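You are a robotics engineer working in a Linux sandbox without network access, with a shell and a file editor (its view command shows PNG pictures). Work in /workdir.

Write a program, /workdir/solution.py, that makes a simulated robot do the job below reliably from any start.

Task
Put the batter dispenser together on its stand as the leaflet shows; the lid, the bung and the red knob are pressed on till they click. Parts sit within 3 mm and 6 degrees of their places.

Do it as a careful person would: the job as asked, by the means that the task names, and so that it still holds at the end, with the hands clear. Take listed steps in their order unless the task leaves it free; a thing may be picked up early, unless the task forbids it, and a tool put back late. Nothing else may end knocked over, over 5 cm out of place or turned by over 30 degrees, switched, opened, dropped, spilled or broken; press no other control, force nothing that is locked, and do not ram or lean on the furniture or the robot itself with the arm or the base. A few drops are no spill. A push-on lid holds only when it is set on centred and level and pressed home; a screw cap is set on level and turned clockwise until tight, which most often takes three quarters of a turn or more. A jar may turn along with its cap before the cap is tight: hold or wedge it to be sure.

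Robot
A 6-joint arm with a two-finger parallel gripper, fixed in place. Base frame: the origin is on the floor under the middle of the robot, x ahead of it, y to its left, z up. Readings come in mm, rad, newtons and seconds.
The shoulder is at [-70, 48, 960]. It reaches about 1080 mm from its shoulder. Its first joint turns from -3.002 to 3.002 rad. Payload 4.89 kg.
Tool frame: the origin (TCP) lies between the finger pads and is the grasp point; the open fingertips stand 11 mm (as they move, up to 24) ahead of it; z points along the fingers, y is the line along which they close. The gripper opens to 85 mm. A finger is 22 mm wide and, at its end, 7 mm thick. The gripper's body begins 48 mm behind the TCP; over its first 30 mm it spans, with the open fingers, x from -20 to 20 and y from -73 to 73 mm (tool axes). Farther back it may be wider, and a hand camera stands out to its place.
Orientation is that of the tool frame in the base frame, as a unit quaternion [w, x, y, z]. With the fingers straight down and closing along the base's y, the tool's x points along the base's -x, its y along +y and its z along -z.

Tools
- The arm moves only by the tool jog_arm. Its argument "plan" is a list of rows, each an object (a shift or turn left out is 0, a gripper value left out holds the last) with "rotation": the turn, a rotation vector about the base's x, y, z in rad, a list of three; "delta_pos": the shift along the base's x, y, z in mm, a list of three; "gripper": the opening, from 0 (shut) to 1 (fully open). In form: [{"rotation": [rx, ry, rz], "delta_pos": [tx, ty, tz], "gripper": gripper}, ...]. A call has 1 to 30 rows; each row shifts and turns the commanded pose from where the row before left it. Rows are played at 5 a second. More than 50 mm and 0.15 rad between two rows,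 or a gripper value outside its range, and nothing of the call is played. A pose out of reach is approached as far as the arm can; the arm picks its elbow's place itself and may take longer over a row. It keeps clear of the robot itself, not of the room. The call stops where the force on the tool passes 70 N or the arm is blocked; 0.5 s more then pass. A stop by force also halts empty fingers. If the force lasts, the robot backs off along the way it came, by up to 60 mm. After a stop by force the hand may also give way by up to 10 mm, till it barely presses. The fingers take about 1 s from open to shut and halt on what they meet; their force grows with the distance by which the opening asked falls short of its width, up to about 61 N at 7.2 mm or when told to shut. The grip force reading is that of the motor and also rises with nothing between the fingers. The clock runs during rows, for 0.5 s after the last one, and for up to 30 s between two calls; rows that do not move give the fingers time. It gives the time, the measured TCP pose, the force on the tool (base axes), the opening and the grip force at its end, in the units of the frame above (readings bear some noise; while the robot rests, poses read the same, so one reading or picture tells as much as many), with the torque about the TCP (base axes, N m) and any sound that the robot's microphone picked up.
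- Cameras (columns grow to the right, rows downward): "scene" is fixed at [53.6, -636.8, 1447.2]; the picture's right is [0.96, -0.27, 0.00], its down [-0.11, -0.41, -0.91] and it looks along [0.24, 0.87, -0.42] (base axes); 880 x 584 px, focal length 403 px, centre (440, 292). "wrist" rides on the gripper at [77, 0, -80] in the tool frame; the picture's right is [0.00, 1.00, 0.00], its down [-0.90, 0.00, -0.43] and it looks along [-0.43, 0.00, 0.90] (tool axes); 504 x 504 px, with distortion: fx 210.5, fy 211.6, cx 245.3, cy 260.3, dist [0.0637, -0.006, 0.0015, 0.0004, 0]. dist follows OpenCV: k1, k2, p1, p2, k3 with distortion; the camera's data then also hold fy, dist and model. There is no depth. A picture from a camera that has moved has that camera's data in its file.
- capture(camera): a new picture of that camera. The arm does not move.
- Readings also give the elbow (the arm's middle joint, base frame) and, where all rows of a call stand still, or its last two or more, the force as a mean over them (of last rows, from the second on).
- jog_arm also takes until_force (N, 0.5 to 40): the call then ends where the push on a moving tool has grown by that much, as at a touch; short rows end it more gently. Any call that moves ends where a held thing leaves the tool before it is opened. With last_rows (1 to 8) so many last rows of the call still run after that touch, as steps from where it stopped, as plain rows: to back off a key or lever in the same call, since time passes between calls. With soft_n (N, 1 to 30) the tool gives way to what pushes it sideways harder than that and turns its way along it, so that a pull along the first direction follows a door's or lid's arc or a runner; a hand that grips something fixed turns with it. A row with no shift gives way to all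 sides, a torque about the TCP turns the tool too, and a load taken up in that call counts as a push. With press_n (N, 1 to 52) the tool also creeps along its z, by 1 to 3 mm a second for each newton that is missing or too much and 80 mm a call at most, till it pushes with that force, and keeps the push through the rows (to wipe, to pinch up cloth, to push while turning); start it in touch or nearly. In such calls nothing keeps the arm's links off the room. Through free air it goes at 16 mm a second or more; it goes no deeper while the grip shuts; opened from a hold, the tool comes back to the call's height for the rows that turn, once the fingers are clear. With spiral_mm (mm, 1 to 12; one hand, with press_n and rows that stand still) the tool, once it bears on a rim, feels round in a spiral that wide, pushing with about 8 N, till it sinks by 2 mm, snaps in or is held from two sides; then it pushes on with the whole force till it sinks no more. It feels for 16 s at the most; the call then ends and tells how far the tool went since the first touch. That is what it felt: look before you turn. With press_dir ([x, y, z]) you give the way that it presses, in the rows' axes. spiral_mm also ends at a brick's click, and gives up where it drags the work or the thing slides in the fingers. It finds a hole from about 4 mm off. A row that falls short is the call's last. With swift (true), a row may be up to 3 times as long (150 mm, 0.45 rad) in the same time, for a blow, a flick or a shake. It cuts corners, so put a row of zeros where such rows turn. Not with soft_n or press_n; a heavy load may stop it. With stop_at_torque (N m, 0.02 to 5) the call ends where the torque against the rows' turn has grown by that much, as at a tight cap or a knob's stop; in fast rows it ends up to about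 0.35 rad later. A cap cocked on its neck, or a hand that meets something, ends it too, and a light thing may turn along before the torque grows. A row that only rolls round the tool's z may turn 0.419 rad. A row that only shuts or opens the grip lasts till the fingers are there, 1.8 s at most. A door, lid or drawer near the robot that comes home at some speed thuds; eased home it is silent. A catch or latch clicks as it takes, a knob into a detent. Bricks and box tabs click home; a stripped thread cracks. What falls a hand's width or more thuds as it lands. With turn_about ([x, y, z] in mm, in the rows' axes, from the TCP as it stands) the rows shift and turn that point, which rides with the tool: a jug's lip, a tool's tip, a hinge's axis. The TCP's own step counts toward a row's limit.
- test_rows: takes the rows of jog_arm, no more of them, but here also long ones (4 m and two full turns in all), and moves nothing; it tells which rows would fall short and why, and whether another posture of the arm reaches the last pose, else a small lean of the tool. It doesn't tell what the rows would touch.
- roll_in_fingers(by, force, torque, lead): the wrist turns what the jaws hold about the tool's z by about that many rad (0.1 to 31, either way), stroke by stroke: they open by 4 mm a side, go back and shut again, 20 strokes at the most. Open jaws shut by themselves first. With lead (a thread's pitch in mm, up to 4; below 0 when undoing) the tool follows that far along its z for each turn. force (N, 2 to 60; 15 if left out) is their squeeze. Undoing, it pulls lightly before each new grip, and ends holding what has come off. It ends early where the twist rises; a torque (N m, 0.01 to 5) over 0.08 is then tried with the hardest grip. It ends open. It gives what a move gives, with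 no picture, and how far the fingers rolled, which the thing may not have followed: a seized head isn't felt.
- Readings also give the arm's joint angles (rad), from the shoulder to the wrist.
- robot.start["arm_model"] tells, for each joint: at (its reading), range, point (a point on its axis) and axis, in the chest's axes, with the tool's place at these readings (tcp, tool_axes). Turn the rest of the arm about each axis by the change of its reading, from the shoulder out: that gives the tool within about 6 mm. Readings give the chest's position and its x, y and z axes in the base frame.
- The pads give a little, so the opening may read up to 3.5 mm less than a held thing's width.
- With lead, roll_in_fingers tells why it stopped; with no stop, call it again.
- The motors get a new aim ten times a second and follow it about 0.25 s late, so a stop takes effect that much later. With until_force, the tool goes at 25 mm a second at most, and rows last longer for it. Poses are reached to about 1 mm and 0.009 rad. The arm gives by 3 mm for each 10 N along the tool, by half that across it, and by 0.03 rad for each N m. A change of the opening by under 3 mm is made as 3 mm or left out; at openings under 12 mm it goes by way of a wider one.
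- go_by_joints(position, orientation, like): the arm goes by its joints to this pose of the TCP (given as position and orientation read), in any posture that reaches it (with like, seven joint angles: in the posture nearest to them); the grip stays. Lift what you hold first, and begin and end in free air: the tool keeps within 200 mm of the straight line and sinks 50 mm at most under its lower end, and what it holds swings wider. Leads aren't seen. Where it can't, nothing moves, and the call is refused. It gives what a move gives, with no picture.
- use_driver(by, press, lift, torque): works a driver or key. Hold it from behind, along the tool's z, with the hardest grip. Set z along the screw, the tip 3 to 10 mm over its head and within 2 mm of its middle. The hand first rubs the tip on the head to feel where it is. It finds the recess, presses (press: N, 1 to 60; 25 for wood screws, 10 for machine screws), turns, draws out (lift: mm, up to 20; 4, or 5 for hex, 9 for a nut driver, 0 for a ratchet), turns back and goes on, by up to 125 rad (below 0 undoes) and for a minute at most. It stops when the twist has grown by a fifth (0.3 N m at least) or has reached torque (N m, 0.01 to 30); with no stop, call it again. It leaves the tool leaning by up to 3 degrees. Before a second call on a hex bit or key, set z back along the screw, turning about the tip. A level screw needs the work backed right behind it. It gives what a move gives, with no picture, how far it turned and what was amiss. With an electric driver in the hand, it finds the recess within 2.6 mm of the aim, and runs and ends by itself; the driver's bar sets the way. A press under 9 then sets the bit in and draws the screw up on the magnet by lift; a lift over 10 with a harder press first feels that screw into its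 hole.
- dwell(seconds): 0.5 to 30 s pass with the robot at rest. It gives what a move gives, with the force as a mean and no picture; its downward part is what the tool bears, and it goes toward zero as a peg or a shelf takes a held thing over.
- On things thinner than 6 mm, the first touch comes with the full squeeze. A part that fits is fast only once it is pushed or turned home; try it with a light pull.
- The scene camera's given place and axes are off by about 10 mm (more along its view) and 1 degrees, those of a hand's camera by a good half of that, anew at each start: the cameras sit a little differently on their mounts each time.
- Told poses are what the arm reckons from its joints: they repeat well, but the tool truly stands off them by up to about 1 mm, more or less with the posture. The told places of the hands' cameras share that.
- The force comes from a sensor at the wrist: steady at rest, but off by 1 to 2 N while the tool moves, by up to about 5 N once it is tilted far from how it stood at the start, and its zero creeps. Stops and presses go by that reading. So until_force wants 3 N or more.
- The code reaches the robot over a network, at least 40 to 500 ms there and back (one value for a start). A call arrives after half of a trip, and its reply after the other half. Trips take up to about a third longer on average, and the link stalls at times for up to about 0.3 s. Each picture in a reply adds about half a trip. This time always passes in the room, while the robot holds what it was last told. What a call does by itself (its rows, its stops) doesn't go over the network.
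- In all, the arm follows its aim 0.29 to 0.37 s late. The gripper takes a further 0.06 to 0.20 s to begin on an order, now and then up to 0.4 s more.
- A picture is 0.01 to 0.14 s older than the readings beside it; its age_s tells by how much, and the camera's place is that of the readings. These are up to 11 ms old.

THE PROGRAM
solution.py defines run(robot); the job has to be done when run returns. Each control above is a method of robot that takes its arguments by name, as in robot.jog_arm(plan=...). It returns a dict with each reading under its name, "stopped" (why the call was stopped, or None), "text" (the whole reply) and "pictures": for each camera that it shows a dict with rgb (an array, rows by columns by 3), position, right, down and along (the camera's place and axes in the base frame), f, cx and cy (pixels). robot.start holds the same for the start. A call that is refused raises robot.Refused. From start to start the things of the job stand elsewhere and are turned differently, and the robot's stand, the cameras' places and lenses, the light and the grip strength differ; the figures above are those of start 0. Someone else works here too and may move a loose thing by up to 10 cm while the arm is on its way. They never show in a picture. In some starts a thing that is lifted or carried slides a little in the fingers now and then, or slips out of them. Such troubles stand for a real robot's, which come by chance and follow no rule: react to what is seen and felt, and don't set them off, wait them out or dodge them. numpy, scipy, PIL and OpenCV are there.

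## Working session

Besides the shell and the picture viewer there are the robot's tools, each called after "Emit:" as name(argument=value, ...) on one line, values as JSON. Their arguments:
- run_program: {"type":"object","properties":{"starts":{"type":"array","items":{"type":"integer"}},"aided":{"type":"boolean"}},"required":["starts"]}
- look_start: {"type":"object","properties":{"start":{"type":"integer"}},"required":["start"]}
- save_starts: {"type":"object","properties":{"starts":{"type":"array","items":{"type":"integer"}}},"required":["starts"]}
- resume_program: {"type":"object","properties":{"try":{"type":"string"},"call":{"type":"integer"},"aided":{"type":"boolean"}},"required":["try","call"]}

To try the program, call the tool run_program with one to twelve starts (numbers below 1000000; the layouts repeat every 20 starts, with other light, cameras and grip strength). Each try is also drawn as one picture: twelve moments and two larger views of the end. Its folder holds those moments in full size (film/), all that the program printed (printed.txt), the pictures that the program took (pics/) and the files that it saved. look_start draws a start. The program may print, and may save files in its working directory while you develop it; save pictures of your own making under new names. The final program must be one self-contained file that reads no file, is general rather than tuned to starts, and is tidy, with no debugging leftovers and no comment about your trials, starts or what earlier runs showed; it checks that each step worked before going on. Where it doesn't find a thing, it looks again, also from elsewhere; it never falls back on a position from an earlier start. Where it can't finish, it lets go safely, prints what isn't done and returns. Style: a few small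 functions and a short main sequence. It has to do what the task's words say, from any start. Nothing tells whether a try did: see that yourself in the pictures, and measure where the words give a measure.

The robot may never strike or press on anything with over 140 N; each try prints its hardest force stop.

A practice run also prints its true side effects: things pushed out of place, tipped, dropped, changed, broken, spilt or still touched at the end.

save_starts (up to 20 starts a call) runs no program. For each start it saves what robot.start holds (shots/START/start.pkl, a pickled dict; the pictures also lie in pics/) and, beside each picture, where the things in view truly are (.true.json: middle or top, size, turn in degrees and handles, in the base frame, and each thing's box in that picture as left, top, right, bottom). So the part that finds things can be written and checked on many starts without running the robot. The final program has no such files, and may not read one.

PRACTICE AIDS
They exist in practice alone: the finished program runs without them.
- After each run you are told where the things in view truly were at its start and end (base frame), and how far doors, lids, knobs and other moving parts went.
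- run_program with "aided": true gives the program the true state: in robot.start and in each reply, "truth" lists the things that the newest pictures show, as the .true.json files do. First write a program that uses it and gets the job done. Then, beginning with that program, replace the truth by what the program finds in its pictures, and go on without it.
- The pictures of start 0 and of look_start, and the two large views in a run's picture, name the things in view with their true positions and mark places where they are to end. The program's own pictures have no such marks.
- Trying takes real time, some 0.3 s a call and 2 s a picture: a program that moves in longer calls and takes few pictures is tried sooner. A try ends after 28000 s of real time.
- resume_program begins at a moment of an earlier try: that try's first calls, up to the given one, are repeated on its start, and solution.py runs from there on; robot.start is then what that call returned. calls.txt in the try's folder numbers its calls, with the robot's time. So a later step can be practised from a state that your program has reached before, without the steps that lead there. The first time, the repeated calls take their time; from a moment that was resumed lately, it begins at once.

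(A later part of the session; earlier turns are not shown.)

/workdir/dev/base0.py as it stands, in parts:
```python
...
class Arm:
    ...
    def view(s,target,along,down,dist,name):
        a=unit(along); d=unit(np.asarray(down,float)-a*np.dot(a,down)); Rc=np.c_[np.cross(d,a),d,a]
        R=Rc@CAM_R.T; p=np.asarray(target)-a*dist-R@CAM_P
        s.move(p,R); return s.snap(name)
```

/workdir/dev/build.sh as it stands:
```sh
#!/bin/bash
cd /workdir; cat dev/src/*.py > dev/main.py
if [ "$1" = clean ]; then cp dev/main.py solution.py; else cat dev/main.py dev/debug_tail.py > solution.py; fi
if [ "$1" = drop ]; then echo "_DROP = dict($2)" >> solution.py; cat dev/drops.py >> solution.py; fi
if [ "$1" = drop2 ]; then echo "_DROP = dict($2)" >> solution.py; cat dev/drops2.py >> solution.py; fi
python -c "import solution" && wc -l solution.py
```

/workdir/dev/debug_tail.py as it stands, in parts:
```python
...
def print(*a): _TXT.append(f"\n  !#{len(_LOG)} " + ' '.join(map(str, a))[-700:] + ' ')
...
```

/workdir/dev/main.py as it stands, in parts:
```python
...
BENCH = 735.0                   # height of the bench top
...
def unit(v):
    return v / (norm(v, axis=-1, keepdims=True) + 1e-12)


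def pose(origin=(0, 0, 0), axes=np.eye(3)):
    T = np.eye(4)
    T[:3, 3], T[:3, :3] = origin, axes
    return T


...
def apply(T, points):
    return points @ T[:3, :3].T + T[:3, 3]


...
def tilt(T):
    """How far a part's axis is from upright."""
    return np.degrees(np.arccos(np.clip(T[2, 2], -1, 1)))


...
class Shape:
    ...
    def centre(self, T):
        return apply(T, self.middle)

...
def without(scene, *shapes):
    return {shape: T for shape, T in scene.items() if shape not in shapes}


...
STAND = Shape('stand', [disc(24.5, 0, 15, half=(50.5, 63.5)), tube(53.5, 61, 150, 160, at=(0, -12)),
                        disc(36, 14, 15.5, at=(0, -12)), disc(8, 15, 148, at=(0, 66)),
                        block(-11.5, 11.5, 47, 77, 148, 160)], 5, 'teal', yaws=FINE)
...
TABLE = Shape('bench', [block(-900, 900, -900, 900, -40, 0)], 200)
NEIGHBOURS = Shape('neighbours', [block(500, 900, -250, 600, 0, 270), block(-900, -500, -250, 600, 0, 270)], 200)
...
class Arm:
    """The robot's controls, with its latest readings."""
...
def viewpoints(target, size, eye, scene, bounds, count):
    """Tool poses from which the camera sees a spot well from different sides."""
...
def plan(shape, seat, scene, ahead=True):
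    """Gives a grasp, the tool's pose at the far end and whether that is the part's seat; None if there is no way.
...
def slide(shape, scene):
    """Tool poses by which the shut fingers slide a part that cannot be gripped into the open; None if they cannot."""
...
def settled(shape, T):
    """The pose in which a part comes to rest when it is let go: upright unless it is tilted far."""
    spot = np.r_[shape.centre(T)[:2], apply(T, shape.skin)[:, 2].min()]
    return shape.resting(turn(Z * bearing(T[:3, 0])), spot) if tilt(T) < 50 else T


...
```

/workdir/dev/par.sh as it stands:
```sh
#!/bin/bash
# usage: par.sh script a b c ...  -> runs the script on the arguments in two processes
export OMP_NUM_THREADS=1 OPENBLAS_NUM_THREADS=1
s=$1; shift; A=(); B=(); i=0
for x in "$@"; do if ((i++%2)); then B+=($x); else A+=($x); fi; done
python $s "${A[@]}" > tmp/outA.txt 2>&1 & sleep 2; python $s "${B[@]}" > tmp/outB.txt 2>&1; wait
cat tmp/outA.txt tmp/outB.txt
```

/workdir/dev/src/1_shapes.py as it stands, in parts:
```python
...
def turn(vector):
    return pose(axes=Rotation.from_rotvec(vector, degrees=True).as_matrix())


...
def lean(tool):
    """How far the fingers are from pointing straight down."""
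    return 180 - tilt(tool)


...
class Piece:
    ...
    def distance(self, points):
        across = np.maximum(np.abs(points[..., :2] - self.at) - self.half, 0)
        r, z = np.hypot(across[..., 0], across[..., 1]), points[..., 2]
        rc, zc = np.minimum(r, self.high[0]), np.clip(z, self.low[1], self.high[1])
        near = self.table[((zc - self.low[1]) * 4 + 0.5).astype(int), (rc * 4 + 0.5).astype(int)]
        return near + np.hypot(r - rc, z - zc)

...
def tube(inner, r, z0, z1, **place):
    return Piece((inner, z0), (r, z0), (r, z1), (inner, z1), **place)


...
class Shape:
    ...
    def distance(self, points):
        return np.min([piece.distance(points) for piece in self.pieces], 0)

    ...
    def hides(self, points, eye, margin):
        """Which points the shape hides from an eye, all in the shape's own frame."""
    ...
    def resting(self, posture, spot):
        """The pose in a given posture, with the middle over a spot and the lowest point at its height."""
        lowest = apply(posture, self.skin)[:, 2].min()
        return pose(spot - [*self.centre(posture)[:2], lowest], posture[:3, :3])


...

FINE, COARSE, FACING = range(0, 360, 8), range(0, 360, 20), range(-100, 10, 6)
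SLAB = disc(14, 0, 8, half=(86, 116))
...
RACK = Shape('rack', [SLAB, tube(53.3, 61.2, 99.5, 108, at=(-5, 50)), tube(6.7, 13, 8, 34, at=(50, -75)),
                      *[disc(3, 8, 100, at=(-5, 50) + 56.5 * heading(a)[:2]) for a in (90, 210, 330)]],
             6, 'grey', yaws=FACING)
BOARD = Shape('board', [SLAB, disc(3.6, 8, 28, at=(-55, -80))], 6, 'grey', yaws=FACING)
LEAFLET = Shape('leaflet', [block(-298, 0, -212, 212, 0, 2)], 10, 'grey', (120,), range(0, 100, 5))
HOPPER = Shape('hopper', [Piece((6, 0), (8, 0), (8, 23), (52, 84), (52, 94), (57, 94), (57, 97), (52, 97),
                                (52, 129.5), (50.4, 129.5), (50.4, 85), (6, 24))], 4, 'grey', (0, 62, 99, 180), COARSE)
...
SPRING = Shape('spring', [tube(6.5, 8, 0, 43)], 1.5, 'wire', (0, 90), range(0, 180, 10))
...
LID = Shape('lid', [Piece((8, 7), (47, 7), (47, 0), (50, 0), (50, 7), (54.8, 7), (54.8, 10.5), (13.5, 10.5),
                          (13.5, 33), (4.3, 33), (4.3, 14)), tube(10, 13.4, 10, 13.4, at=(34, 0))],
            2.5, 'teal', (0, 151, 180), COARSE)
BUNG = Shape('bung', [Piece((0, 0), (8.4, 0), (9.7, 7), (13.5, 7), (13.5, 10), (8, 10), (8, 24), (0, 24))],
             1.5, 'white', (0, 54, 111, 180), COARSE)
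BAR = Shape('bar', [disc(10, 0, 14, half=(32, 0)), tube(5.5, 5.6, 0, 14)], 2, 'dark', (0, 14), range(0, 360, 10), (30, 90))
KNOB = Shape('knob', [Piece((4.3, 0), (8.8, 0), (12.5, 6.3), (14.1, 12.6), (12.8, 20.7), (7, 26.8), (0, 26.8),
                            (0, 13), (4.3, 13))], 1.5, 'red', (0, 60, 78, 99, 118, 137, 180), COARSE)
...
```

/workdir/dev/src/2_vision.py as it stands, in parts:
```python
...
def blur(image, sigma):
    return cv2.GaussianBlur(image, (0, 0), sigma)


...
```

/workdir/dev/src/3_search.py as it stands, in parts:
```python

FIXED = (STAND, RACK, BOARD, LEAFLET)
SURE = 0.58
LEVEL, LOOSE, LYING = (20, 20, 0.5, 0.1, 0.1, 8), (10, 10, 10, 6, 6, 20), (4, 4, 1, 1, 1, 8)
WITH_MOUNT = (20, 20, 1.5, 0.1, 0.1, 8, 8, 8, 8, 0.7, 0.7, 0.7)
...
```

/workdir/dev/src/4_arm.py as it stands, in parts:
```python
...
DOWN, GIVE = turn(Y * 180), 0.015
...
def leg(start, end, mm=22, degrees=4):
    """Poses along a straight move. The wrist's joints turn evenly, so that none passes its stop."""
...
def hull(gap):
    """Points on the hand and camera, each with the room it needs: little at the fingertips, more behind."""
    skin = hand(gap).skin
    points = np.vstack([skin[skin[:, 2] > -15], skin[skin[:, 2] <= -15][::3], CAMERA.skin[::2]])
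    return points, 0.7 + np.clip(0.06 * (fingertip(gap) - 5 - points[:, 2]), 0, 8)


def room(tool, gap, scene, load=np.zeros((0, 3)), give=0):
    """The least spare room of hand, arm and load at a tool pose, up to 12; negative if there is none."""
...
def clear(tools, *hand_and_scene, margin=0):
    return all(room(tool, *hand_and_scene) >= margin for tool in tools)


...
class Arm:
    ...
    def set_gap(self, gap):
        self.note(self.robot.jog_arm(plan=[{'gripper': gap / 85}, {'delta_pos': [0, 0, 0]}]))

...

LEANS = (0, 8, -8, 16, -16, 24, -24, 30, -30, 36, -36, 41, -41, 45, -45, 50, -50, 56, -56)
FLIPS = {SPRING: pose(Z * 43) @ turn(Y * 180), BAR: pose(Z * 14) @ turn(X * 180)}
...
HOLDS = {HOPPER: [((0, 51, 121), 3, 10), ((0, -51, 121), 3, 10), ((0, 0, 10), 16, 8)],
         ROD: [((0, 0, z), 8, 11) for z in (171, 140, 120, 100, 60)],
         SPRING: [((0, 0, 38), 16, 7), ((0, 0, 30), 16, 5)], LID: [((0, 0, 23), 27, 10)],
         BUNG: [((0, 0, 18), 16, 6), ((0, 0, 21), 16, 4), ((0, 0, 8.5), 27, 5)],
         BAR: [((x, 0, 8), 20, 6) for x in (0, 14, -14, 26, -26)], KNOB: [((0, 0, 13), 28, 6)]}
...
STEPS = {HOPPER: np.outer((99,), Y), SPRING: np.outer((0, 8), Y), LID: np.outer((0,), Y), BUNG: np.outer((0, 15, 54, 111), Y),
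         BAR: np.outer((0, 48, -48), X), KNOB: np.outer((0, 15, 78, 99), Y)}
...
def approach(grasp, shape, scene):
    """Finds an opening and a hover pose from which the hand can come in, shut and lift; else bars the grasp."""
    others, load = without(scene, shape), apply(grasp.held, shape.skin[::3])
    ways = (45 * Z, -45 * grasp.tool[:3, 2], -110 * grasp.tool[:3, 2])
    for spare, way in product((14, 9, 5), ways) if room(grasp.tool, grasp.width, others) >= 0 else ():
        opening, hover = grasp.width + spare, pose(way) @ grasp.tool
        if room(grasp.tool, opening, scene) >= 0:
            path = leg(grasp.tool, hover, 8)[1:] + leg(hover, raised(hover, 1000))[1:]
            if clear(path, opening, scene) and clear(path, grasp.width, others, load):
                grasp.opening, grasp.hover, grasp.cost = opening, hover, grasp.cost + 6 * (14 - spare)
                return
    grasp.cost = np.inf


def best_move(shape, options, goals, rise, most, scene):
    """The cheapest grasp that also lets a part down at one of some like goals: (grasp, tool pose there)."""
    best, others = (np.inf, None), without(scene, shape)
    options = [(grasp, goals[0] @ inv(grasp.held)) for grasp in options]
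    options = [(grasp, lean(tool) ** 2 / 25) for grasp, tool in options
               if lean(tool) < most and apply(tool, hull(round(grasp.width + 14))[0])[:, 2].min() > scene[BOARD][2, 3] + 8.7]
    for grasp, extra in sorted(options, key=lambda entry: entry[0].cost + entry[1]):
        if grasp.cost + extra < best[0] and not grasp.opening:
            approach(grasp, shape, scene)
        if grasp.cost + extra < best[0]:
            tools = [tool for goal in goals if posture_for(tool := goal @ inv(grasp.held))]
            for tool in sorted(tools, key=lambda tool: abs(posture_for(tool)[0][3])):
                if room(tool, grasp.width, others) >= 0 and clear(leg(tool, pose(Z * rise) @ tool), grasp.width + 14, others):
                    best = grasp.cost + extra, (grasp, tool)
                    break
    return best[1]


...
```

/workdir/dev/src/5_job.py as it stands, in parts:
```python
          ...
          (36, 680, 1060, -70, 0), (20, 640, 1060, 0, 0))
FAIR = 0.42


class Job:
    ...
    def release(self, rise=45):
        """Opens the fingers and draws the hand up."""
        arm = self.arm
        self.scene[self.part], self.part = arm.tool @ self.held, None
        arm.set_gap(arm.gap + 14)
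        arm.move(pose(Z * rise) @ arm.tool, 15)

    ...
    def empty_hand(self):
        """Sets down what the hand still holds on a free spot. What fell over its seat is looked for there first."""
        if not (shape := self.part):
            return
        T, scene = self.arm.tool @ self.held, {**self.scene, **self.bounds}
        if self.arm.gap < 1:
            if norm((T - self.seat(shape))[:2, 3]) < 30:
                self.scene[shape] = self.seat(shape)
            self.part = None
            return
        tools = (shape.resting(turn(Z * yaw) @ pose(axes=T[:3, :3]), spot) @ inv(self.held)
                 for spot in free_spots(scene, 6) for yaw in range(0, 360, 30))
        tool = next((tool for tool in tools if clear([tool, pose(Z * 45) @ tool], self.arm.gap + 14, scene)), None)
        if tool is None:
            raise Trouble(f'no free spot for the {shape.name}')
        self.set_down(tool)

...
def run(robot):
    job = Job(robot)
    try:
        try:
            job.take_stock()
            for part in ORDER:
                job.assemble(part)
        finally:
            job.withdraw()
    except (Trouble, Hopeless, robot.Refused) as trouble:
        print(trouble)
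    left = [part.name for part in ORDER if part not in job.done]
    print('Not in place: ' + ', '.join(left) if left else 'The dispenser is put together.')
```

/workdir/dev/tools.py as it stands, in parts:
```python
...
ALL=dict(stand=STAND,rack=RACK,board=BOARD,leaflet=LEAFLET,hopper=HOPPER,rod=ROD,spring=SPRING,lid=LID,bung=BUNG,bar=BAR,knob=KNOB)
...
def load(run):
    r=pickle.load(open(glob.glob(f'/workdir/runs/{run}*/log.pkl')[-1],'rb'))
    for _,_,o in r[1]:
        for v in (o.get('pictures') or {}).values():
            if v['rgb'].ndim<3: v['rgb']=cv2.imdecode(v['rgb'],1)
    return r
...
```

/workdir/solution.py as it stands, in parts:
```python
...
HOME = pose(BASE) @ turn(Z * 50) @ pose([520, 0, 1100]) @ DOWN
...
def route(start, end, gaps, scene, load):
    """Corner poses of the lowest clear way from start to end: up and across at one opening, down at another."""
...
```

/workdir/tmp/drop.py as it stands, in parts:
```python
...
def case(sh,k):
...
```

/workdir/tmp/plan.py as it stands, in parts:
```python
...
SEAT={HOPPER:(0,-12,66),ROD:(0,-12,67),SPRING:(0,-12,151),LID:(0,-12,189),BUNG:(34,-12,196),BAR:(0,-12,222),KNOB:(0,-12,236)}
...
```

```bash
cd /workdir; cat tmp/plan.py | head -50; cat > tmp/drop2.py <<'E'
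from drop import *
class R: start=load('032_start226')[0]
eye=Arm(R).eye
for name in sys.argv[1:]:
    sh=ALL[name];nv=[];bad=[];slid=0
    for k in range(20):
        sc=case(sh,k);T=sc[sh];bd={s:sc[s] for s in (TABLE,NEIGHBOURS)};top=max(45,apply(T,sh.skin)[:,2].max()-BENCH)
        nv.append(len(viewpoints(sh.centre(T),norm(sh.half),eye,without(sc,sh,*bd),{**bd,TABLE:pose(Z*top)@bd[TABLE]},4)))
        seat=sc[STAND]@pose(SEAT[sh]);res='LOOP'
        for _ in range(6):
            m=plan(sh,seat,sc)
            if m and m[2]: res='';break
            if m: sc[sh]=settled(sh,m[1]@m[0].held);continue
            p=slide(sh,sc)
            if not p: res='NONE';break
            slid+=1;sc[sh]=pose(p[2]-4*unit(p[2]))@sc[sh]
        if res: bad.append(f"{k}{res}{sh.centre(inv(bd[NEIGHBOURS])@T).round()}t{tilt(T):.0f}")
    print(name,'views',''.join(map(str,nv)),'slides',slid,*bad,flush=True)
E
timeout 2400 dev/par.sh tmp/drop2.py rod spring hopper bung lid knob bar
```

```text
import sys;sys.path.insert(0,'dev')
from tools import *
SEAT={HOPPER:(0,-12,66),ROD:(0,-12,67),SPRING:(0,-12,151),LID:(0,-12,189),BUNG:(34,-12,196),BAR:(0,-12,222),KNOB:(0,-12,236)}
rng=np.random.default_rng(0)
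def scene_for(s):
    sc,m,a=pickle.load(open(f'tmp/scene{20+s}.pkl','rb'));sc={ALL[k]:v for k,v in sc.items()};t=truth(s)
    sc[TABLE]=pose([*sc[STAND][:2,3],735]);sc[NEIGHBOURS]=pose(sc[STAND][:3,3])@turn(Z*bearing((sc[BOARD]-sc[RACK])[:3,3]))
    for sh in ORDER:
        x=t[sh.name];T=sc[sh]
        if sh in(BUNG,KNOB) or x['tilt']<1: R=turn(Z*x['yaw'])@turn(Y*x['tilt'])
        else: R=pose(axes=T[:3,:3])
        if sh is BAR and x['tilt']>20: R=turn(Z*x['yaw'])@turn(X*x['tilt']*(1 if s!=8 else SG))
        sc[sh]=pose(np.array(x['centre'])-sh.centre(R),R[:3,:3])
        low=apply(sc[sh],sh.skin)[:,2].min()
        if low<735: sc[sh][2,3]+=735-low
    return sc
SG=1
def run_through(sh,sc):
    out=''
    for k in range(5):
        seat=sc[STAND]@pose(SEAT[sh]);t0=time.time();mv=plan(sh,seat,sc)
        if not mv: return out+f' NONE({time.time()-t0:.0f}s)'
        g,tool,final=mv;P=tool@g.held
        if not final or g.cost>12 or time.time()-t0>4: out+=f" [{tilt(g.part):.0f}>{tilt(P):.0f} L{lean(g.tool):.0f}/{lean(tool):.0f} w{g.width:.0f}+{g.opening-g.width:.0f} c{g.cost:.0f}{' F' if final else ''} {time.time()-t0:.0f}s]"
        sc[sh]=P if final else settled(sh,P)
        if final: return out
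    return out+' LOOP'
if __name__=='__main__':
  for s in map(int,sys.argv[1:]):
    sc=scene_for(s);line=f'{s}'
    for sh in ORDER:
        o=run_through(sh,sc);sc[sh]=sc[STAND]@pose(SEAT[sh])
        if o: line+=f' {sh.name}{o}'
    print(line,flush=True)
Still running in the background as job /tmp/bash_jobs.1000/aa8318130ac8 (pid 3220).
```

```bash
cd /workdir; sleep 420; cat tmp/outA.txt tmp/outB.txt
```

```text
rod views 44444444444444444434 slides 1 16NONE[-52.  12.  24.]t93
hopper views 44444444444444444444 slides 8 3NONE[-75.   5.  52.]t63 6NONE[-59.  13.  52.]t62 9NONE[-30.  26.  52.]t63 13NONE[-129.   33.   45.]t63 14NONE[-133.   76.   45.]t63 15NONE[-57.  -7.  52.]t63 18NONE[-86.  13.  52.]t63 19NONE[-56. -38.  52.]t63
lid views 44444444444444444444 slides 0
spring views 44444443434324434442 slides 0 12NONE[-45.  52.  23.]t90
bung views 44444444343424444444 slides 0 12NONE[-34.  71.  27.]t180
knob views 44424444444444444444 slides 0
```

```bash
cd /workdir; cat tmp/outA.txt | tail -1; pkill -f tmp/drop2.py; awk 'length>120{print FILENAME":"FNR": "$0}' dev/src/*.py
```

```text
lid views 44444444444444444444 slides 0
dev/src/1_shapes.py:222: BAR = Shape('bar', [disc(10, 0, 14, half=(32, 0)), tube(5.5, 5.6, 0, 14)], 2, 'dark', (0, 14), range(0, 360, 10), (30, 90))
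dev/src/2_vision.py:19:     return image - cv2.morphologyEx(blur(image, 1), cv2.MORPH_OPEN, cv2.getStructuringElement(cv2.MORPH_ELLIPSE, (41, 41)))
dev/src/2_vision.py:145:                 moves = [pivot @ p @ inv(pivot) for p in probes] + [view.camera @ inv(p) @ inv(view.camera) for p in probes]
dev/src/4_arm.py:33:     links = [wrist, wrist - 50 * link, *np.linspace(wrist - 100 * link, end, 3), *(end - np.outer((60, 120, 180), forearm))]
dev/src/4_arm.py:153:             hidden = [shape.hides(apply(inv(T), around), apply(inv(T), sight[:3, 3]), -0.5) for shape, T in scene.items()]
dev/src/4_arm.py:173: STEPS = {HOPPER: np.outer((99,), Y), SPRING: np.outer((0, 8), Y), LID: np.outer((0,), Y), BUNG: np.outer((0, 15, 54, 111), Y),
dev/src/4_arm.py:211:         for (rank, (point, width, depth)), side, degrees in product(enumerate(HOLDS[shape]), (0, 180) if shape is BAR else sides, LEANS):
dev/src/4_arm.py:244:                     cost = pitch ** 2 / 25 + 2 * abs(roll) + 3 * swing + 4 * whole + 5 * (abs(aside) - deep) + norm(spot)
dev/src/4_arm.py:267:                if lean(tool) < most and apply(tool, hull(round(grasp.width + 14))[0])[:, 2].min() > scene[BOARD][2, 3] + 8.7]
dev/src/4_arm.py:274:                 if room(tool, grasp.width, others) >= 0 and clear(leg(tool, pose(Z * rise) @ tool), grasp.width + 14, others):
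dev/src/4_arm.py:300:     steps, same = [turn(step) for step in STEPS.get(shape, ()) if 20 < tilt(T) - norm(step) < 93], pose(axes=settled(shape, T)[:3, :3])
dev/src/4_arm.py:305:         goals = [shape.resting(turn(Z * yaw) @ posture, spot) for spot in free_spots(others) for yaw in range(0, 360, 30)]
dev/src/4_arm.py:335:             run = 5 * np.argmin([distance(lead + way * run, others, 5).min() > tight for run in range(5, 151, 5)] + [False])
dev/src/4_arm.py:336:             found += [(point, way, length) for length in {run, run * 2 // 3, run // 3} if length >= 20 and way @ (point - centre) > -12]
dev/src/4_arm.py:345:     postures = [turn(Z * yaw) @ turn(Y * pitch) @ turn(X * roll) @ DOWN for pitch, roll in leans for yaw in range(0, 360, 15)]
dev/src/5_job.py:34:             corners = route(arm.tool, HOME, (arm.gap,) * 2, scene, load) + route(HOME, goal, (arm.gap, gap), scene, load)
```

```bash
cd /workdir; rm -rf dev/src_032; cp -r dev/src dev/src_032; python - <<'E'
def edit(f,*pairs):
    s=open(f).read()
    for a,b in pairs:
        assert s.count(a)==1,(f,a,s.count(a))
        s=s.replace(a,b)
    open(f,'w').write(s)
edit('dev/src/1_shapes.py',("tube(5.5, 5.6, 0, 14)], 2, 'dark', (0, 14), range(0, 360, 10), (30, 90))","tube(5.5, 5.6, 0, 14)],\n            2, 'dark', (0, 14), range(0, 360, 10), (30, 90))"),
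("FINE, COARSE, FACING =","# Each thing: its pieces, the spacing of its points, its colour, and the postures in which it may be found.\nFINE, COARSE, FACING ="))
edit('dev/src/2_vision.py',
("    return image - cv2.morphologyEx(blur(image, 1), cv2.MORPH_OPEN, cv2.getStructuringElement(cv2.MORPH_ELLIPSE, (41, 41)))",
 "    brush = cv2.getStructuringElement(cv2.MORPH_ELLIPSE, (41, 41))\n    return image - cv2.morphologyEx(blur(image, 1), cv2.MORPH_OPEN, brush)"),
("                moves = [pivot @ p @ inv(pivot) for p in probes] + [view.camera @ inv(p) @ inv(view.camera) for p in probes]",
 "                moves = [pivot @ p @ inv(pivot) for p in probes]\n                moves += [view.camera @ inv(p) @ inv(view.camera) for p in probes]"))
edit('dev/src/4_arm.py',
("    links = [wrist, wrist - 50 * link, *np.linspace(wrist - 100 * link, end, 3), *(end - np.outer((60, 120, 180), forearm))]",
 "    links = [wrist, wrist - 50 * link, *np.linspace(wrist - 100 * link, end, 3),\n             *(end - np.outer((60, 120, 180), forearm))]"),
("            hidden = [shape.hides(apply(inv(T), around), apply(inv(T), sight[:3, 3]), -0.5) for shape, T in scene.items()]",
 "            hidden = [shape.hides(apply(inv(T), around), (inv(T) @ sight)[:3, 3], -0.5) for shape, T in scene.items()]"),
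("""STEPS = {HOPPER: np.outer((99,), Y), SPRING: np.outer((0, 8), Y), LID: np.outer((0,), Y), BUNG: np.outer((0, 15, 54, 111), Y),
         BAR: np.outer((0, 48, -48), X), KNOB: np.outer((0, 15, 78, 99), Y)}""",
 """STEPS = {HOPPER: np.outer((99,), Y), SPRING: np.outer((0, 8), Y), LID: np.outer((0,), Y),
         BUNG: np.outer((0, 15, 54, 111), Y), BAR: np.outer((0, 48, -48), X), KNOB: np.outer((0, 15, 78, 99), Y)}"""),
("""        for (rank, (point, width, depth)), side, degrees in product(enumerate(HOLDS[shape]), (0, 180) if shape is BAR else sides, LEANS):""",
 """        sides = (0, 180) if shape is BAR else sides
        for (rank, (point, width, depth)), side, degrees in product(enumerate(HOLDS[shape]), sides, LEANS):"""),
("                    cost = pitch ** 2 / 25 + 2 * abs(roll) + 3 * swing + 4 * whole + 5 * (abs(aside) - deep) + norm(spot)",
 "                    cost = pitch ** 2 / 25 + 2 * abs(roll) + 3 * swing + 4 * whole\n                    cost += 5 * (abs(aside) - deep) + norm(spot)"),
("""    options = [(grasp, lean(tool) ** 2 / 25) for grasp, tool in options
               if lean(tool) < most and apply(tool, hull(round(grasp.width + 14))[0])[:, 2].min() > scene[BOARD][2, 3] + 8.7]""",
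 """    options = [(grasp, lean(tool) ** 2 / 25) for grasp, tool in options if lean(tool) < most
               and apply(tool, hull(round(grasp.width + PLAY))[0])[:, 2].min() > scene[BOARD][2, 3] + 8.7]"""),
("""                if room(tool, grasp.width, others) >= 0 and clear(leg(tool, pose(Z * rise) @ tool), grasp.width + 14, others):""",
 """                way_out = leg(tool, pose(Z * rise) @ tool)
                if room(tool, grasp.width, others) >= 0 and clear(way_out, grasp.width + PLAY, others):"""),
("""    steps, same = [turn(step) for step in STEPS.get(shape, ()) if 20 < tilt(T) - norm(step) < 93], pose(axes=settled(shape, T)[:3, :3])""",
 """    steps = [turn(step) for step in STEPS.get(shape, ()) if 20 < tilt(T) - norm(step) < 93]
    same = pose(axes=settled(shape, T)[:3, :3])"""),
("""        goals = [shape.resting(turn(Z * yaw) @ posture, spot) for spot in free_spots(others) for yaw in range(0, 360, 30)]""",
 """        goals = [shape.resting(turn(Z * yaw) @ posture, spot)
                 for spot in free_spots(others) for yaw in range(0, 360, 30)]"""),
("""            run = 5 * np.argmin([distance(lead + way * run, others, 5).min() > tight for run in range(5, 151, 5)] + [False])
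            found += [(point, way, length) for length in {run, run * 2 // 3, run // 3} if length >= 20 and way @ (point - centre) > -12]""",
 """            if way @ (point - centre) > -12:
                free = [distance(lead + way * run, others, 5).min() > tight for run in range(5, 151, 5)]
                run = 5 * np.argmin(free + [False])
                found += [(point, way, length) for length in {run, run * 2 // 3, run // 3} if length >= 20]"""),
("""    postures = [turn(Z * yaw) @ turn(Y * pitch) @ turn(X * roll) @ DOWN for pitch, roll in leans for yaw in range(0, 360, 15)]""",
 """    postures = [turn(Z * yaw) @ turn(Y * pitch) @ turn(X * roll) @ DOWN
                for pitch, roll in leans for yaw in range(0, 360, 15)]"""),
("product((14, 9, 5), ways)","product((PLAY, 9, 5), ways)"),("6 * (14 - spare)","6 * (PLAY - spare)"),
("LEANS = (0, 8,","PLAY = 14   # how much wider than a part the fingers open\nLEANS = (0, 8,"),
("def best_move(shape, options, goals, rise, most, scene):\n    \"\"\"The cheapest grasp that also lets a part down at one of some like goals: (grasp, tool pose there).\"\"\"",
 "def best_move(shape, options, goals, rise, most, scene):\n    \"\"\"The cheapest grasp that also lets a part down at one of some like goals: (grasp, tool pose there).\n\n    At the goal the tool may lean by most degrees, and needs rise mm of clear way above it.\n    \"\"\""))
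edit('dev/src/5_job.py',("arm.set_gap(arm.gap + 14)","arm.set_gap(arm.gap + PLAY)"),("self.arm.gap + 14, scene)","self.arm.gap + PLAY, scene)"),
("    except (Trouble, Hopeless, robot.Refused) as trouble:\n        print(trouble)","    except Exception as trouble:\n        print(f'Stopped: {trouble}')"),
("FAIR = 0.42\n",""))
edit('dev/src/3_search.py',("""FIXED = (STAND, RACK, BOARD, LEAFLET)
SURE = 0.58
""","""# ---------------------------------------------------------------- searching

FIXED = (STAND, RACK, BOARD, LEAFLET)
FAIR, SURE = 0.42, 0.58   # the merits at which a fit is believed, and at which a search ends early
# Slack for the fits: how far a pose may be off along and about x, y and z.
"""))
E
awk 'length>120{print FILENAME":"FNR": "$0}' dev/src/*.py; dev/build.sh clean; python -m pyflakes solution.py 2>&1 | head; grep -n -i "truth\|pickle\|open(\|debug\|trial\|start [0-9]" solution.py; timeout 300 dev/par.sh tmp/plan.py 0 1 2 3 4 5 | cut -c1-230
```

```text
dev/src/5_job.py:33:             corners = route(arm.tool, HOME, (arm.gap,) * 2, scene, load) + route(HOME, goal, (arm.gap, gap), scene, load)
1347 solution.py
python3.13: No module named pyflakes
0 bung [111>54 L50/7 w27+14 c136 4s] [54>0 L30/24 w16+14 c42 1s]
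2 spring [90>0 L45/45 w16+14 c111 1s] knob [137>137 L16/16 w28+14 c10 2s] [137>78 L30/29 w28+14 c36 0s] [78>0 L41/37 w28+14 c67 0s]
4 spring [90>0 L45/45 w16+14 c111 3s] bar [0>0 L45/45 w20+5 c186 2s]
1 bung [111>54 L30/27 w27+14 c48 1s] [54>0 L30/24 w16+14 c42 1s]
3 bar [0>0 L30/30 w24+14 c232 26s]
5 knob [114>114 L16/16 w28+14 c10 1s] [114>78 L16/20 w28+14 c10 1s] [78>0 L28/54 w28+14 c39 1s]
```

```bash
cd /workdir; python - <<'E'
f='dev/src/5_job.py';s=open(f).read()
s=s.replace("""            corners = route(arm.tool, HOME, (arm.gap,) * 2, scene, load) + route(HOME, goal, (arm.gap, gap), scene, load)""","""            corners = route(arm.tool, HOME, (arm.gap, arm.gap), scene, load)
            corners += route(HOME, goal, (arm.gap, gap), scene, load)""")
s=s.replace("print(f'Stopped: {trouble}')","print(f'Stopped: {trouble!r}')")
open(f,'w').write(s)
E
dev/build.sh clean; md5sum solution.py
```

```text
1348 solution.py
273e131b5041f832042141da32daa426  solution.py
```

Emit:
run_program(starts=[232,233,234,235,236,237,238,239,240,241,242,243])

```text
start 232: the program ran to its end; ended at 873 s after 294 calls; force stops 0; side effects: none; picture: runs/033_start232/film.png
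truly, at the start (base frame, mm): dispenser stand middle [489.0, 679.0, 815.0], turned -47.0 degrees; batter hopper middle [333.0, 814.0, 814.0], turned -46.0 degrees; valve rod middle [282.0, 688.0, 834.0], turned -46.0 degrees; valve spring middle [480.0, 464.0, 764.0], turned 124.0 degrees; lifting bar middle [224.0, 658.0, 748.0], turned 163.0 degrees; hopper lid middle [617.0, 530.0, 759.0], turned -25.0 degrees; filler bung middle [642.0, 397.0, 755.0], turned -116.0 degrees; red rod knob middle [541.0, 357.0, 756.0], turned 65.0 degrees; grey prep board middle [301.0, 776.0, 789.0], turned -46.0 degrees; grey prep board middle [603.0, 462.0, 749.0], turned -52.0 degrees
truly, at the end (base frame, mm): dispenser stand middle [489.0, 679.0, 815.0], turned -47.0 degrees; batter hopper middle [479.0, 671.0, 866.0], turned 98.0 degrees; lifting bar middle [479.0, 671.0, 964.0], turned -47.0 degrees; hopper lid middle [479.0, 671.0, 941.0], turned -46.0 degrees; filler bung middle [503.0, 646.0, 943.0], turned 63.0 degrees; red rod knob middle [479.0, 671.0, 985.0], turned -177.0 degrees; leaflet middle [618.0, 892.0, 868.0], turned -33.0 degrees; grey prep board middle [301.0, 777.0, 789.0], turned -46.0 degrees; grey prep board middle [603.0, 462.0, 749.0], turned -52.0 degrees
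The dispenser is put together.

start 233: the program ran to its end; ended at 1125 s after 370 calls; force stops 0; side effects: none; picture: runs/033_start233/film.png
truly, at the start (base frame, mm): dispenser stand middle [499.0, 621.0, 815.0], turned -46.0 degrees; batter hopper middle [348.0, 782.0, 814.0], turned -41.0 degrees; valve rod middle [307.0, 652.0, 834.0], turned -41.0 degrees; valve spring middle [538.0, 465.0, 764.0], turned -54.0 degrees; lifting bar middle [249.0, 683.0, 750.0], turned 14.0 degrees; hopper lid middle [725.0, 442.0, 759.0], turned -51.0 degrees; filler bung middle [579.0, 386.0, 755.0], turned -49.0 degrees; red rod knob middle [714.0, 277.0, 749.0], turned -178.0 degrees
truly, at the end (base frame, mm): dispenser stand middle [499.0, 621.0, 815.0], turned -46.0 degrees; batter hopper middle [490.0, 614.0, 866.0], turned -2.0 degrees; lifting bar middle [490.0, 614.0, 964.0], turned 134.0 degrees; hopper lid middle [490.0, 614.0, 941.0], turned -46.0 degrees; filler bung middle [513.0, 590.0, 943.0], turned 11.0 degrees; red rod knob middle [490.0, 615.0, 985.0], turned -7.0 degrees; leaflet middle [658.0, 827.0, 868.0], turned -41.0 degrees; grey prep board middle [320.0, 742.0, 789.0], turned -41.0 degrees; grey prep board middle [641.0, 441.0, 749.0], turned -43.0 degrees
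the arm stopped on its way (stopped in row 8: the held thing left the tool; the commanded pose is now the measured one)
The dispenser is put together.

start 234: the program ran to its end; ended at 1306 s after 468 calls; force stops 0; side effects: dispenser knob on the floor; picture: runs/033_start234/film.png
truly, at the start (base frame, mm): dispenser stand middle [528.0, 435.0, 815.0], turned -51.0 degrees; batter hopper middle [392.0, 612.0, 814.0], turned -45.0 degrees; valve rod middle [343.0, 484.0, 834.0], turned -45.0 degrees; valve spring middle [678.0, 167.0, 764.0], turned -106.0 degrees; lifting bar middle [414.0, 489.0, 750.0], turned 60.0 degrees; hopper lid middle [798.0, 246.0, 759.0], turned -97.0 degrees; filler bung middle [559.0, 246.0, 755.0], turned 111.0 degrees; red rod knob middle [559.0, 288.0, 748.0], turned 155.0 degrees; grey prep board middle [706.0, 247.0, 749.0], turned -48.0 degrees
truly, at the end (base frame, mm): dispenser stand middle [528.0, 435.0, 815.0], turned -51.0 degrees; batter hopper middle [519.0, 428.0, 866.0], turned -52.0 degrees; valve rod middle [519.0, 428.0, 893.0], turned -52.0 degrees; lifting bar middle [520.0, 428.0, 964.0], turned 130.0 degrees; hopper lid middle [519.0, 428.0, 941.0], turned -50.0 degrees; filler bung middle [541.0, 402.0, 943.0], turned -120.0 degrees; red rod knob middle [449.0, -129.0, 14.0], turned 146.0 degrees; grey prep board middle [361.0, 573.0, 789.0], turned -45.0 degrees; leaflet middle [707.0, 661.0, 868.0], turned -37.0 degrees
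the spring slipped out
the arm stopped on its way (stopped in row 4: the held thing left the tool; the commanded pose is now the measured one)
the knob slipped out
Stopped: Hopeless('the knob was not found')
Not in place: knob

start 235: the program ran to its end; ended at 1294 s after 453 calls; force stops 0; side effects: none; picture: runs/033_start235/film.png
truly, at the start (base frame, mm): dispenser stand middle [506.0, 629.0, 815.0], turned -50.0 degrees; batter hopper middle [328.0, 797.0, 814.0], turned -33.0 degrees; valve rod middle [306.0, 663.0, 834.0], turned -33.0 degrees; valve spring middle [596.0, 318.0, 764.0], turned -32.0 degrees; lifting bar middle [196.0, 696.0, 750.0], turned 57.0 degrees; hopper lid middle [665.0, 493.0, 759.0], turned 126.0 degrees; filler bung middle [744.0, 391.0, 755.0], turned -177.0 degrees; red rod knob middle [479.0, 311.0, 749.0], turned 116.0 degrees
truly, at the end (base frame, mm): dispenser stand middle [506.0, 629.0, 815.0], turned -50.0 degrees; batter hopper middle [497.0, 622.0, 866.0], turned 77.0 degrees; lifting bar middle [497.0, 622.0, 964.0], turned 130.0 degrees; hopper lid middle [497.0, 622.0, 941.0], turned -51.0 degrees; filler bung middle [519.0, 595.0, 943.0], turned -18.0 degrees; red rod knob middle [497.0, 622.0, 985.0], turned -165.0 degrees; leaflet middle [707.0, 818.0, 868.0], turned -55.0 degrees; grey prep board middle [644.0, 429.0, 749.0], turned -44.0 degrees; grey prep board middle [306.0, 754.0, 789.0], turned -33.0 degrees
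the arm stopped on its way (stopped in row 5: the held thing left the tool; the commanded pose is now the measured one)
the arm stopped on its way (stopped in row 8: the held thing left the tool; the commanded pose is now the measured one)
The dispenser is put together.

start 236: the program ran to its end; ended at 1075 s after 375 calls; force stops 0; side effects: none; picture: runs/033_start236/film.png
truly, at the start (base frame, mm): dispenser stand middle [513.0, 558.0, 815.0], turned -46.0 degrees; batter hopper middle [344.0, 692.0, 814.0], turned -48.0 degrees; valve rod middle [288.0, 567.0, 834.0], turned -48.0 degrees; valve spring middle [505.0, 321.0, 764.0], turned -99.0 degrees; lifting bar middle [234.0, 640.0, 750.0], turned 22.0 degrees; hopper lid middle [665.0, 454.0, 759.0], turned -79.0 degrees; filler bung middle [671.0, 230.0, 748.0], turned -169.0 degrees; red rod knob middle [573.0, 339.0, 756.0], turned -36.0 degrees
truly, at the end (base frame, mm): dispenser stand middle [513.0, 558.0, 815.0], turned -46.0 degrees; batter hopper middle [504.0, 551.0, 866.0], turned 171.0 degrees; lifting bar middle [504.0, 551.0, 964.0], turned -46.0 degrees; hopper lid middle [504.0, 551.0, 941.0], turned -47.0 degrees; filler bung middle [528.0, 526.0, 943.0], turned -34.0 degrees; red rod knob middle [505.0, 551.0, 985.0], turned 116.0 degrees; leaflet middle [665.0, 776.0, 868.0], turned -42.0 degrees; grey prep board middle [310.0, 653.0, 789.0], turned -48.0 degrees; grey prep board middle [643.0, 361.0, 749.0], turned -45.0 degrees
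the hopper slipped out
the arm stopped on its way (stopped in row 3: the held thing left the tool; the commanded pose is now the measured one)
The dispenser is put together.

start 237: the program ran to its end; ended at 1707 s after 566 calls; force stops 0; side effects: none; picture: runs/033_start237/film.png
truly, at the start (base frame, mm): dispenser stand middle [405.0, 569.0, 815.0], turned -41.0 degrees; batter hopper middle [274.0, 754.0, 814.0], turned -46.0 degrees; valve rod middle [222.0, 628.0, 834.0], turned -46.0 degrees; valve spring middle [394.0, 380.0, 764.0], turned -45.0 degrees; lifting bar middle [101.0, 680.0, 750.0], turned -18.0 degrees; hopper lid middle [535.0, 473.0, 759.0], turned 50.0 degrees; filler bung middle [650.0, 320.0, 747.0], turned 41.0 degrees; red rod knob middle [373.0, 305.0, 749.0], turned 111.0 degrees; grey prep board middle [537.0, 396.0, 749.0], turned -45.0 degrees
truly, at the end (base frame, mm): dispenser stand middle [405.0, 569.0, 815.0], turned -41.0 degrees; batter hopper middle [397.0, 561.0, 866.0], turned -72.0 degrees; lifting bar middle [398.0, 561.0, 964.0], turned 140.0 degrees; hopper lid middle [397.0, 561.0, 941.0], turned -41.0 degrees; filler bung middle [423.0, 538.0, 943.0], turned 89.0 degrees; red rod knob middle [398.0, 561.0, 985.0], turned 165.0 degrees; grey prep board middle [241.0, 717.0, 789.0], turned -46.0 degrees; grey prep board middle [537.0, 396.0, 749.0], turned -45.0 degrees; leaflet middle [613.0, 822.0, 868.0], turned -30.0 degrees
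the bung does not go in
the bar slipped out
the arm stopped on its way (stopped in row 6: the held thing left the tool; the commanded pose is now the measured one)
the arm stopped on its way (stopped in row 5: the held thing left the tool; the commanded pose is now the measured one)
The dispenser is put together.

start 238: the program ran to its end; ended at 992 s after 330 calls; force stops 0; side effects: none; picture: runs/033_start238/film.png
truly, at the start (base frame, mm): dispenser stand middle [576.0, 534.0, 815.0], turned -143.0 degrees; batter hopper middle [425.0, 720.0, 814.0], turned -44.0 degrees; valve rod middle [378.0, 592.0, 834.0], turned -44.0 degrees; valve spring middle [738.0, 272.0, 764.0], turned 23.0 degrees; lifting bar middle [252.0, 680.0, 750.0], turned 160.0 degrees; hopper lid middle [732.0, 426.0, 759.0], turned 114.0 degrees; filler bung middle [631.0, 291.0, 755.0], turned -63.0 degrees; red rod knob middle [829.0, 351.0, 756.0], turned -129.0 degrees
truly, at the end (base frame, mm): dispenser stand middle [576.0, 534.0, 815.0], turned -143.0 degrees; batter hopper middle [570.0, 543.0, 866.0], turned 8.0 degrees; lifting bar middle [570.0, 543.0, 964.0], turned -143.0 degrees; hopper lid middle [570.0, 543.0, 941.0], turned -142.0 degrees; filler bung middle [543.0, 522.0, 943.0], turned 124.0 degrees; red rod knob middle [570.0, 544.0, 985.0], turned -16.0 degrees; leaflet middle [728.0, 734.0, 868.0], turned -53.0 degrees; grey prep board middle [394.0, 681.0, 789.0], turned -44.0 degrees; grey prep board middle [714.0, 361.0, 749.0], turned -45.0 degrees
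the knob is not where it was
The dispenser is put together.

start 239: the program ran to its end; ended at 1094 s after 374 calls; force stops 0; side effects: none; picture: runs/033_start239/film.png
truly, at the start (base frame, mm): dispenser stand middle [638.0, 592.0, 815.0], turned -47.0 degrees; batter hopper middle [482.0, 752.0, 814.0], turned -48.0 degrees; valve rod middle [426.0, 628.0, 834.0], turned -48.0 degrees; valve spring middle [792.0, 254.0, 743.0], turned -127.0 degrees; lifting bar middle [339.0, 667.0, 750.0], turned -12.0 degrees; hopper lid middle [831.0, 357.0, 759.0], turned 117.0 degrees; filler bung middle [622.0, 346.0, 755.0], turned -11.0 degrees; red rod knob middle [687.0, 294.0, 756.0], turned -101.0 degrees; grey prep board middle [750.0, 396.0, 749.0], turned -45.0 degrees
truly, at the end (base frame, mm): dispenser stand middle [638.0, 592.0, 815.0], turned -47.0 degrees; batter hopper middle [630.0, 585.0, 866.0], turned -48.0 degrees; lifting bar middle [630.0, 585.0, 964.0], turned -47.0 degrees; hopper lid middle [630.0, 585.0, 941.0], turned -48.0 degrees; filler bung middle [653.0, 560.0, 943.0], turned 46.0 degrees; red rod knob middle [630.0, 585.0, 985.0], turned 91.0 degrees; leaflet middle [758.0, 803.0, 868.0], turned -52.0 degrees; grey prep board middle [449.0, 715.0, 789.0], turned -48.0 degrees; grey prep board middle [750.0, 396.0, 749.0], turned -45.0 degrees
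the arm stopped on its way (stopped in row 25: the held thing left the tool; the commanded pose is now the measured one)
the arm stopped on its way (stopped in row 7: the held thing left the tool; the commanded pose is now the measured one)
The dispenser is put together.

start 240: the program ran to its end; ended at 980 s after 369 calls; force stops 0; side effects: none; picture: runs/033_start240/film.png
truly, at the start (base frame, mm): dispenser stand middle [633.0, 533.0, 815.0], turned -40.0 degrees; batter hopper middle [269.0, 617.0, 800.0], turned 134.0 degrees; valve rod middle [414.0, 556.0, 834.0], turned -46.0 degrees; valve spring middle [626.0, 321.0, 764.0], turned 150.0 degrees; lifting bar middle [377.0, 539.0, 750.0], turned -48.0 degrees; hopper lid middle [853.0, 331.0, 759.0], turned -180.0 degrees; filler bung middle [736.0, 489.0, 747.0], turned -132.0 degrees; red rod knob middle [709.0, 404.0, 756.0], turned -162.0 degrees
truly, at the end (base frame, mm): dispenser stand middle [633.0, 533.0, 815.0], turned -40.0 degrees; batter hopper middle [625.0, 524.0, 866.0], turned 119.0 degrees; lifting bar middle [626.0, 524.0, 964.0], turned 141.0 degrees; hopper lid middle [625.0, 524.0, 941.0], turned -40.0 degrees; filler bung middle [651.0, 502.0, 943.0], turned -163.0 degrees; red rod knob middle [626.0, 524.0, 985.0], turned -127.0 degrees; leaflet middle [822.0, 721.0, 868.0], turned -32.0 degrees; grey prep board middle [434.0, 644.0, 789.0], turned -46.0 degrees; grey prep board middle [759.0, 343.0, 749.0], turned -51.0 degrees
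The dispenser is put together.

start 241: the program ran to its end; ended at 1290 s after 460 calls; force stops 1, the hardest at 70 N; side effects: none; picture: runs/033_start241/film.png
truly, at the start (base frame, mm): dispenser stand middle [465.0, 618.0, 815.0], turned -38.0 degrees; batter hopper middle [262.0, 781.0, 814.0], turned -38.0 degrees; valve rod middle [230.0, 648.0, 834.0], turned -38.0 degrees; valve spring middle [534.0, 484.0, 764.0], turned 42.0 degrees; lifting bar middle [240.0, 579.0, 749.0], turned -118.0 degrees; hopper lid middle [683.0, 432.0, 759.0], turned 1.0 degrees; filler bung middle [457.0, 333.0, 747.0], turned 16.0 degrees; red rod knob middle [593.0, 339.0, 756.0], turned 74.0 degrees; grey prep board middle [236.0, 738.0, 789.0], turned -38.0 degrees
truly, at the end (base frame, mm): dispenser stand middle [465.0, 618.0, 815.0], turned -38.0 degrees; batter hopper middle [459.0, 609.0, 866.0], turned -127.0 degrees; valve rod middle [459.0, 609.0, 893.0], turned 31.0 degrees; lifting bar middle [458.0, 609.0, 964.0], turned 142.0 degrees; hopper lid middle [459.0, 609.0, 941.0], turned -39.0 degrees; filler bung middle [485.0, 588.0, 943.0], turned 93.0 degrees; red rod knob middle [946.0, 176.0, 749.0], turned 9.0 degrees; grey prep board middle [236.0, 739.0, 789.0], turned -38.0 degrees; leaflet middle [600.0, 854.0, 868.0], turned -42.0 degrees
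the arm stopped on its way (stopped in row 6: the held thing left the tool; the commanded pose is now the measured one)
the arm stopped on its way (stopped in row 7: the held thing left the tool; the commanded pose is now the measured one)
Stopped: Hopeless('the knob was not found')
Not in place: knob

start 242: the program ran to its end; ended at 1112 s after 396 calls; force stops 0; side effects: none; picture: runs/033_start242/film.png
truly, at the start (base frame, mm): dispenser stand middle [447.0, 551.0, 815.0], turned -45.0 degrees; batter hopper middle [245.0, 710.0, 814.0], turned -30.0 degrees; valve rod middle [230.0, 574.0, 834.0], turned -30.0 degrees; valve spring middle [534.0, 185.0, 743.0], turned 152.0 degrees; lifting bar middle [148.0, 592.0, 750.0], turned 27.0 degrees; hopper lid middle [647.0, 380.0, 759.0], turned 116.0 degrees; filler bung middle [497.0, 387.0, 755.0], turned -89.0 degrees; red rod knob middle [522.0, 500.0, 749.0], turned 133.0 degrees; grey prep board middle [224.0, 664.0, 789.0], turned -30.0 degrees
truly, at the end (base frame, mm): dispenser stand middle [447.0, 551.0, 815.0], turned -45.0 degrees; batter hopper middle [438.0, 543.0, 866.0], turned 14.0 degrees; lifting bar middle [439.0, 543.0, 964.0], turned -45.0 degrees; hopper lid middle [438.0, 543.0, 941.0], turned -47.0 degrees; filler bung middle [462.0, 519.0, 943.0], turned -104.0 degrees; red rod knob middle [439.0, 544.0, 985.0], turned 145.0 degrees; leaflet middle [686.0, 726.0, 868.0], turned -35.0 degrees; grey prep board middle [225.0, 665.0, 789.0], turned -30.0 degrees; grey prep board middle [573.0, 358.0, 749.0], turned -46.0 degrees
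the arm stopped on its way (stopped in row 3: the held thing left the tool; the commanded pose is now the measured one)
The dispenser is put together.

start 243: the program ran to its end; ended at 946 s after 323 calls; force stops 0; side effects: none; picture: runs/033_start243/film.png
truly, at the start (base frame, mm): dispenser stand middle [581.0, 535.0, 815.0], turned 121.0 degrees; batter hopper middle [429.0, 711.0, 814.0], turned -42.0 degrees; valve rod middle [387.0, 581.0, 834.0], turned -42.0 degrees; valve spring middle [619.0, 266.0, 764.0], turned -5.0 degrees; lifting bar middle [379.0, 642.0, 750.0], turned -41.0 degrees; hopper lid middle [781.0, 319.0, 759.0], turned 100.0 degrees; filler bung middle [686.0, 250.0, 755.0], turned -49.0 degrees; red rod knob middle [592.0, 334.0, 756.0], turned -76.0 degrees; grey prep board middle [400.0, 671.0, 789.0], turned -42.0 degrees
truly, at the end (base frame, mm): dispenser stand middle [581.0, 535.0, 815.0], turned 121.0 degrees; batter hopper middle [591.0, 540.0, 866.0], turned -106.0 degrees; lifting bar middle [591.0, 540.0, 964.0], turned 121.0 degrees; hopper lid middle [591.0, 540.0, 941.0], turned 121.0 degrees; filler bung middle [573.0, 569.0, 943.0], turned -168.0 degrees; red rod knob middle [591.0, 541.0, 985.0], turned -45.0 degrees; leaflet middle [775.0, 733.0, 868.0], turned -47.0 degrees; grey prep board middle [714.0, 347.0, 749.0], turned -49.0 degrees; grey prep board middle [400.0, 671.0, 789.0], turned -42.0 degrees
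the arm stopped on its way (stopped in row 3: the held thing left the tool; the commanded pose is now the measured one)
the arm stopped on its way (stopped in row 7: the held thing left the tool; the commanded pose is now the measured one)
The dispenser is put together.
```

```bash
cd /workdir; cp -r dev/src dev/src_033; ls runs/033_start234 runs/033_start234/pics | head -20; head -3 runs/033_start234/calls.txt | cut -c1-400; grep -n "left the tool\|passed" runs/033_start2{34,41}/calls.txt | cut -c1-330
```

```text
runs/033_start234:
calls.txt
film
film.png
pics
printed.txt
solution.py

runs/033_start234/pics:
000_scene.json
000_scene.png
000_wrist.json
000_wrist.png
004_wrist.json
004_wrist.png
006_wrist.json
006_wrist.png
009_wrist.json
009_wrist.png
011_wrist.json
1 1.5 s jog_arm
2 5.2 s jog_arm
3 5.3 s capture
```

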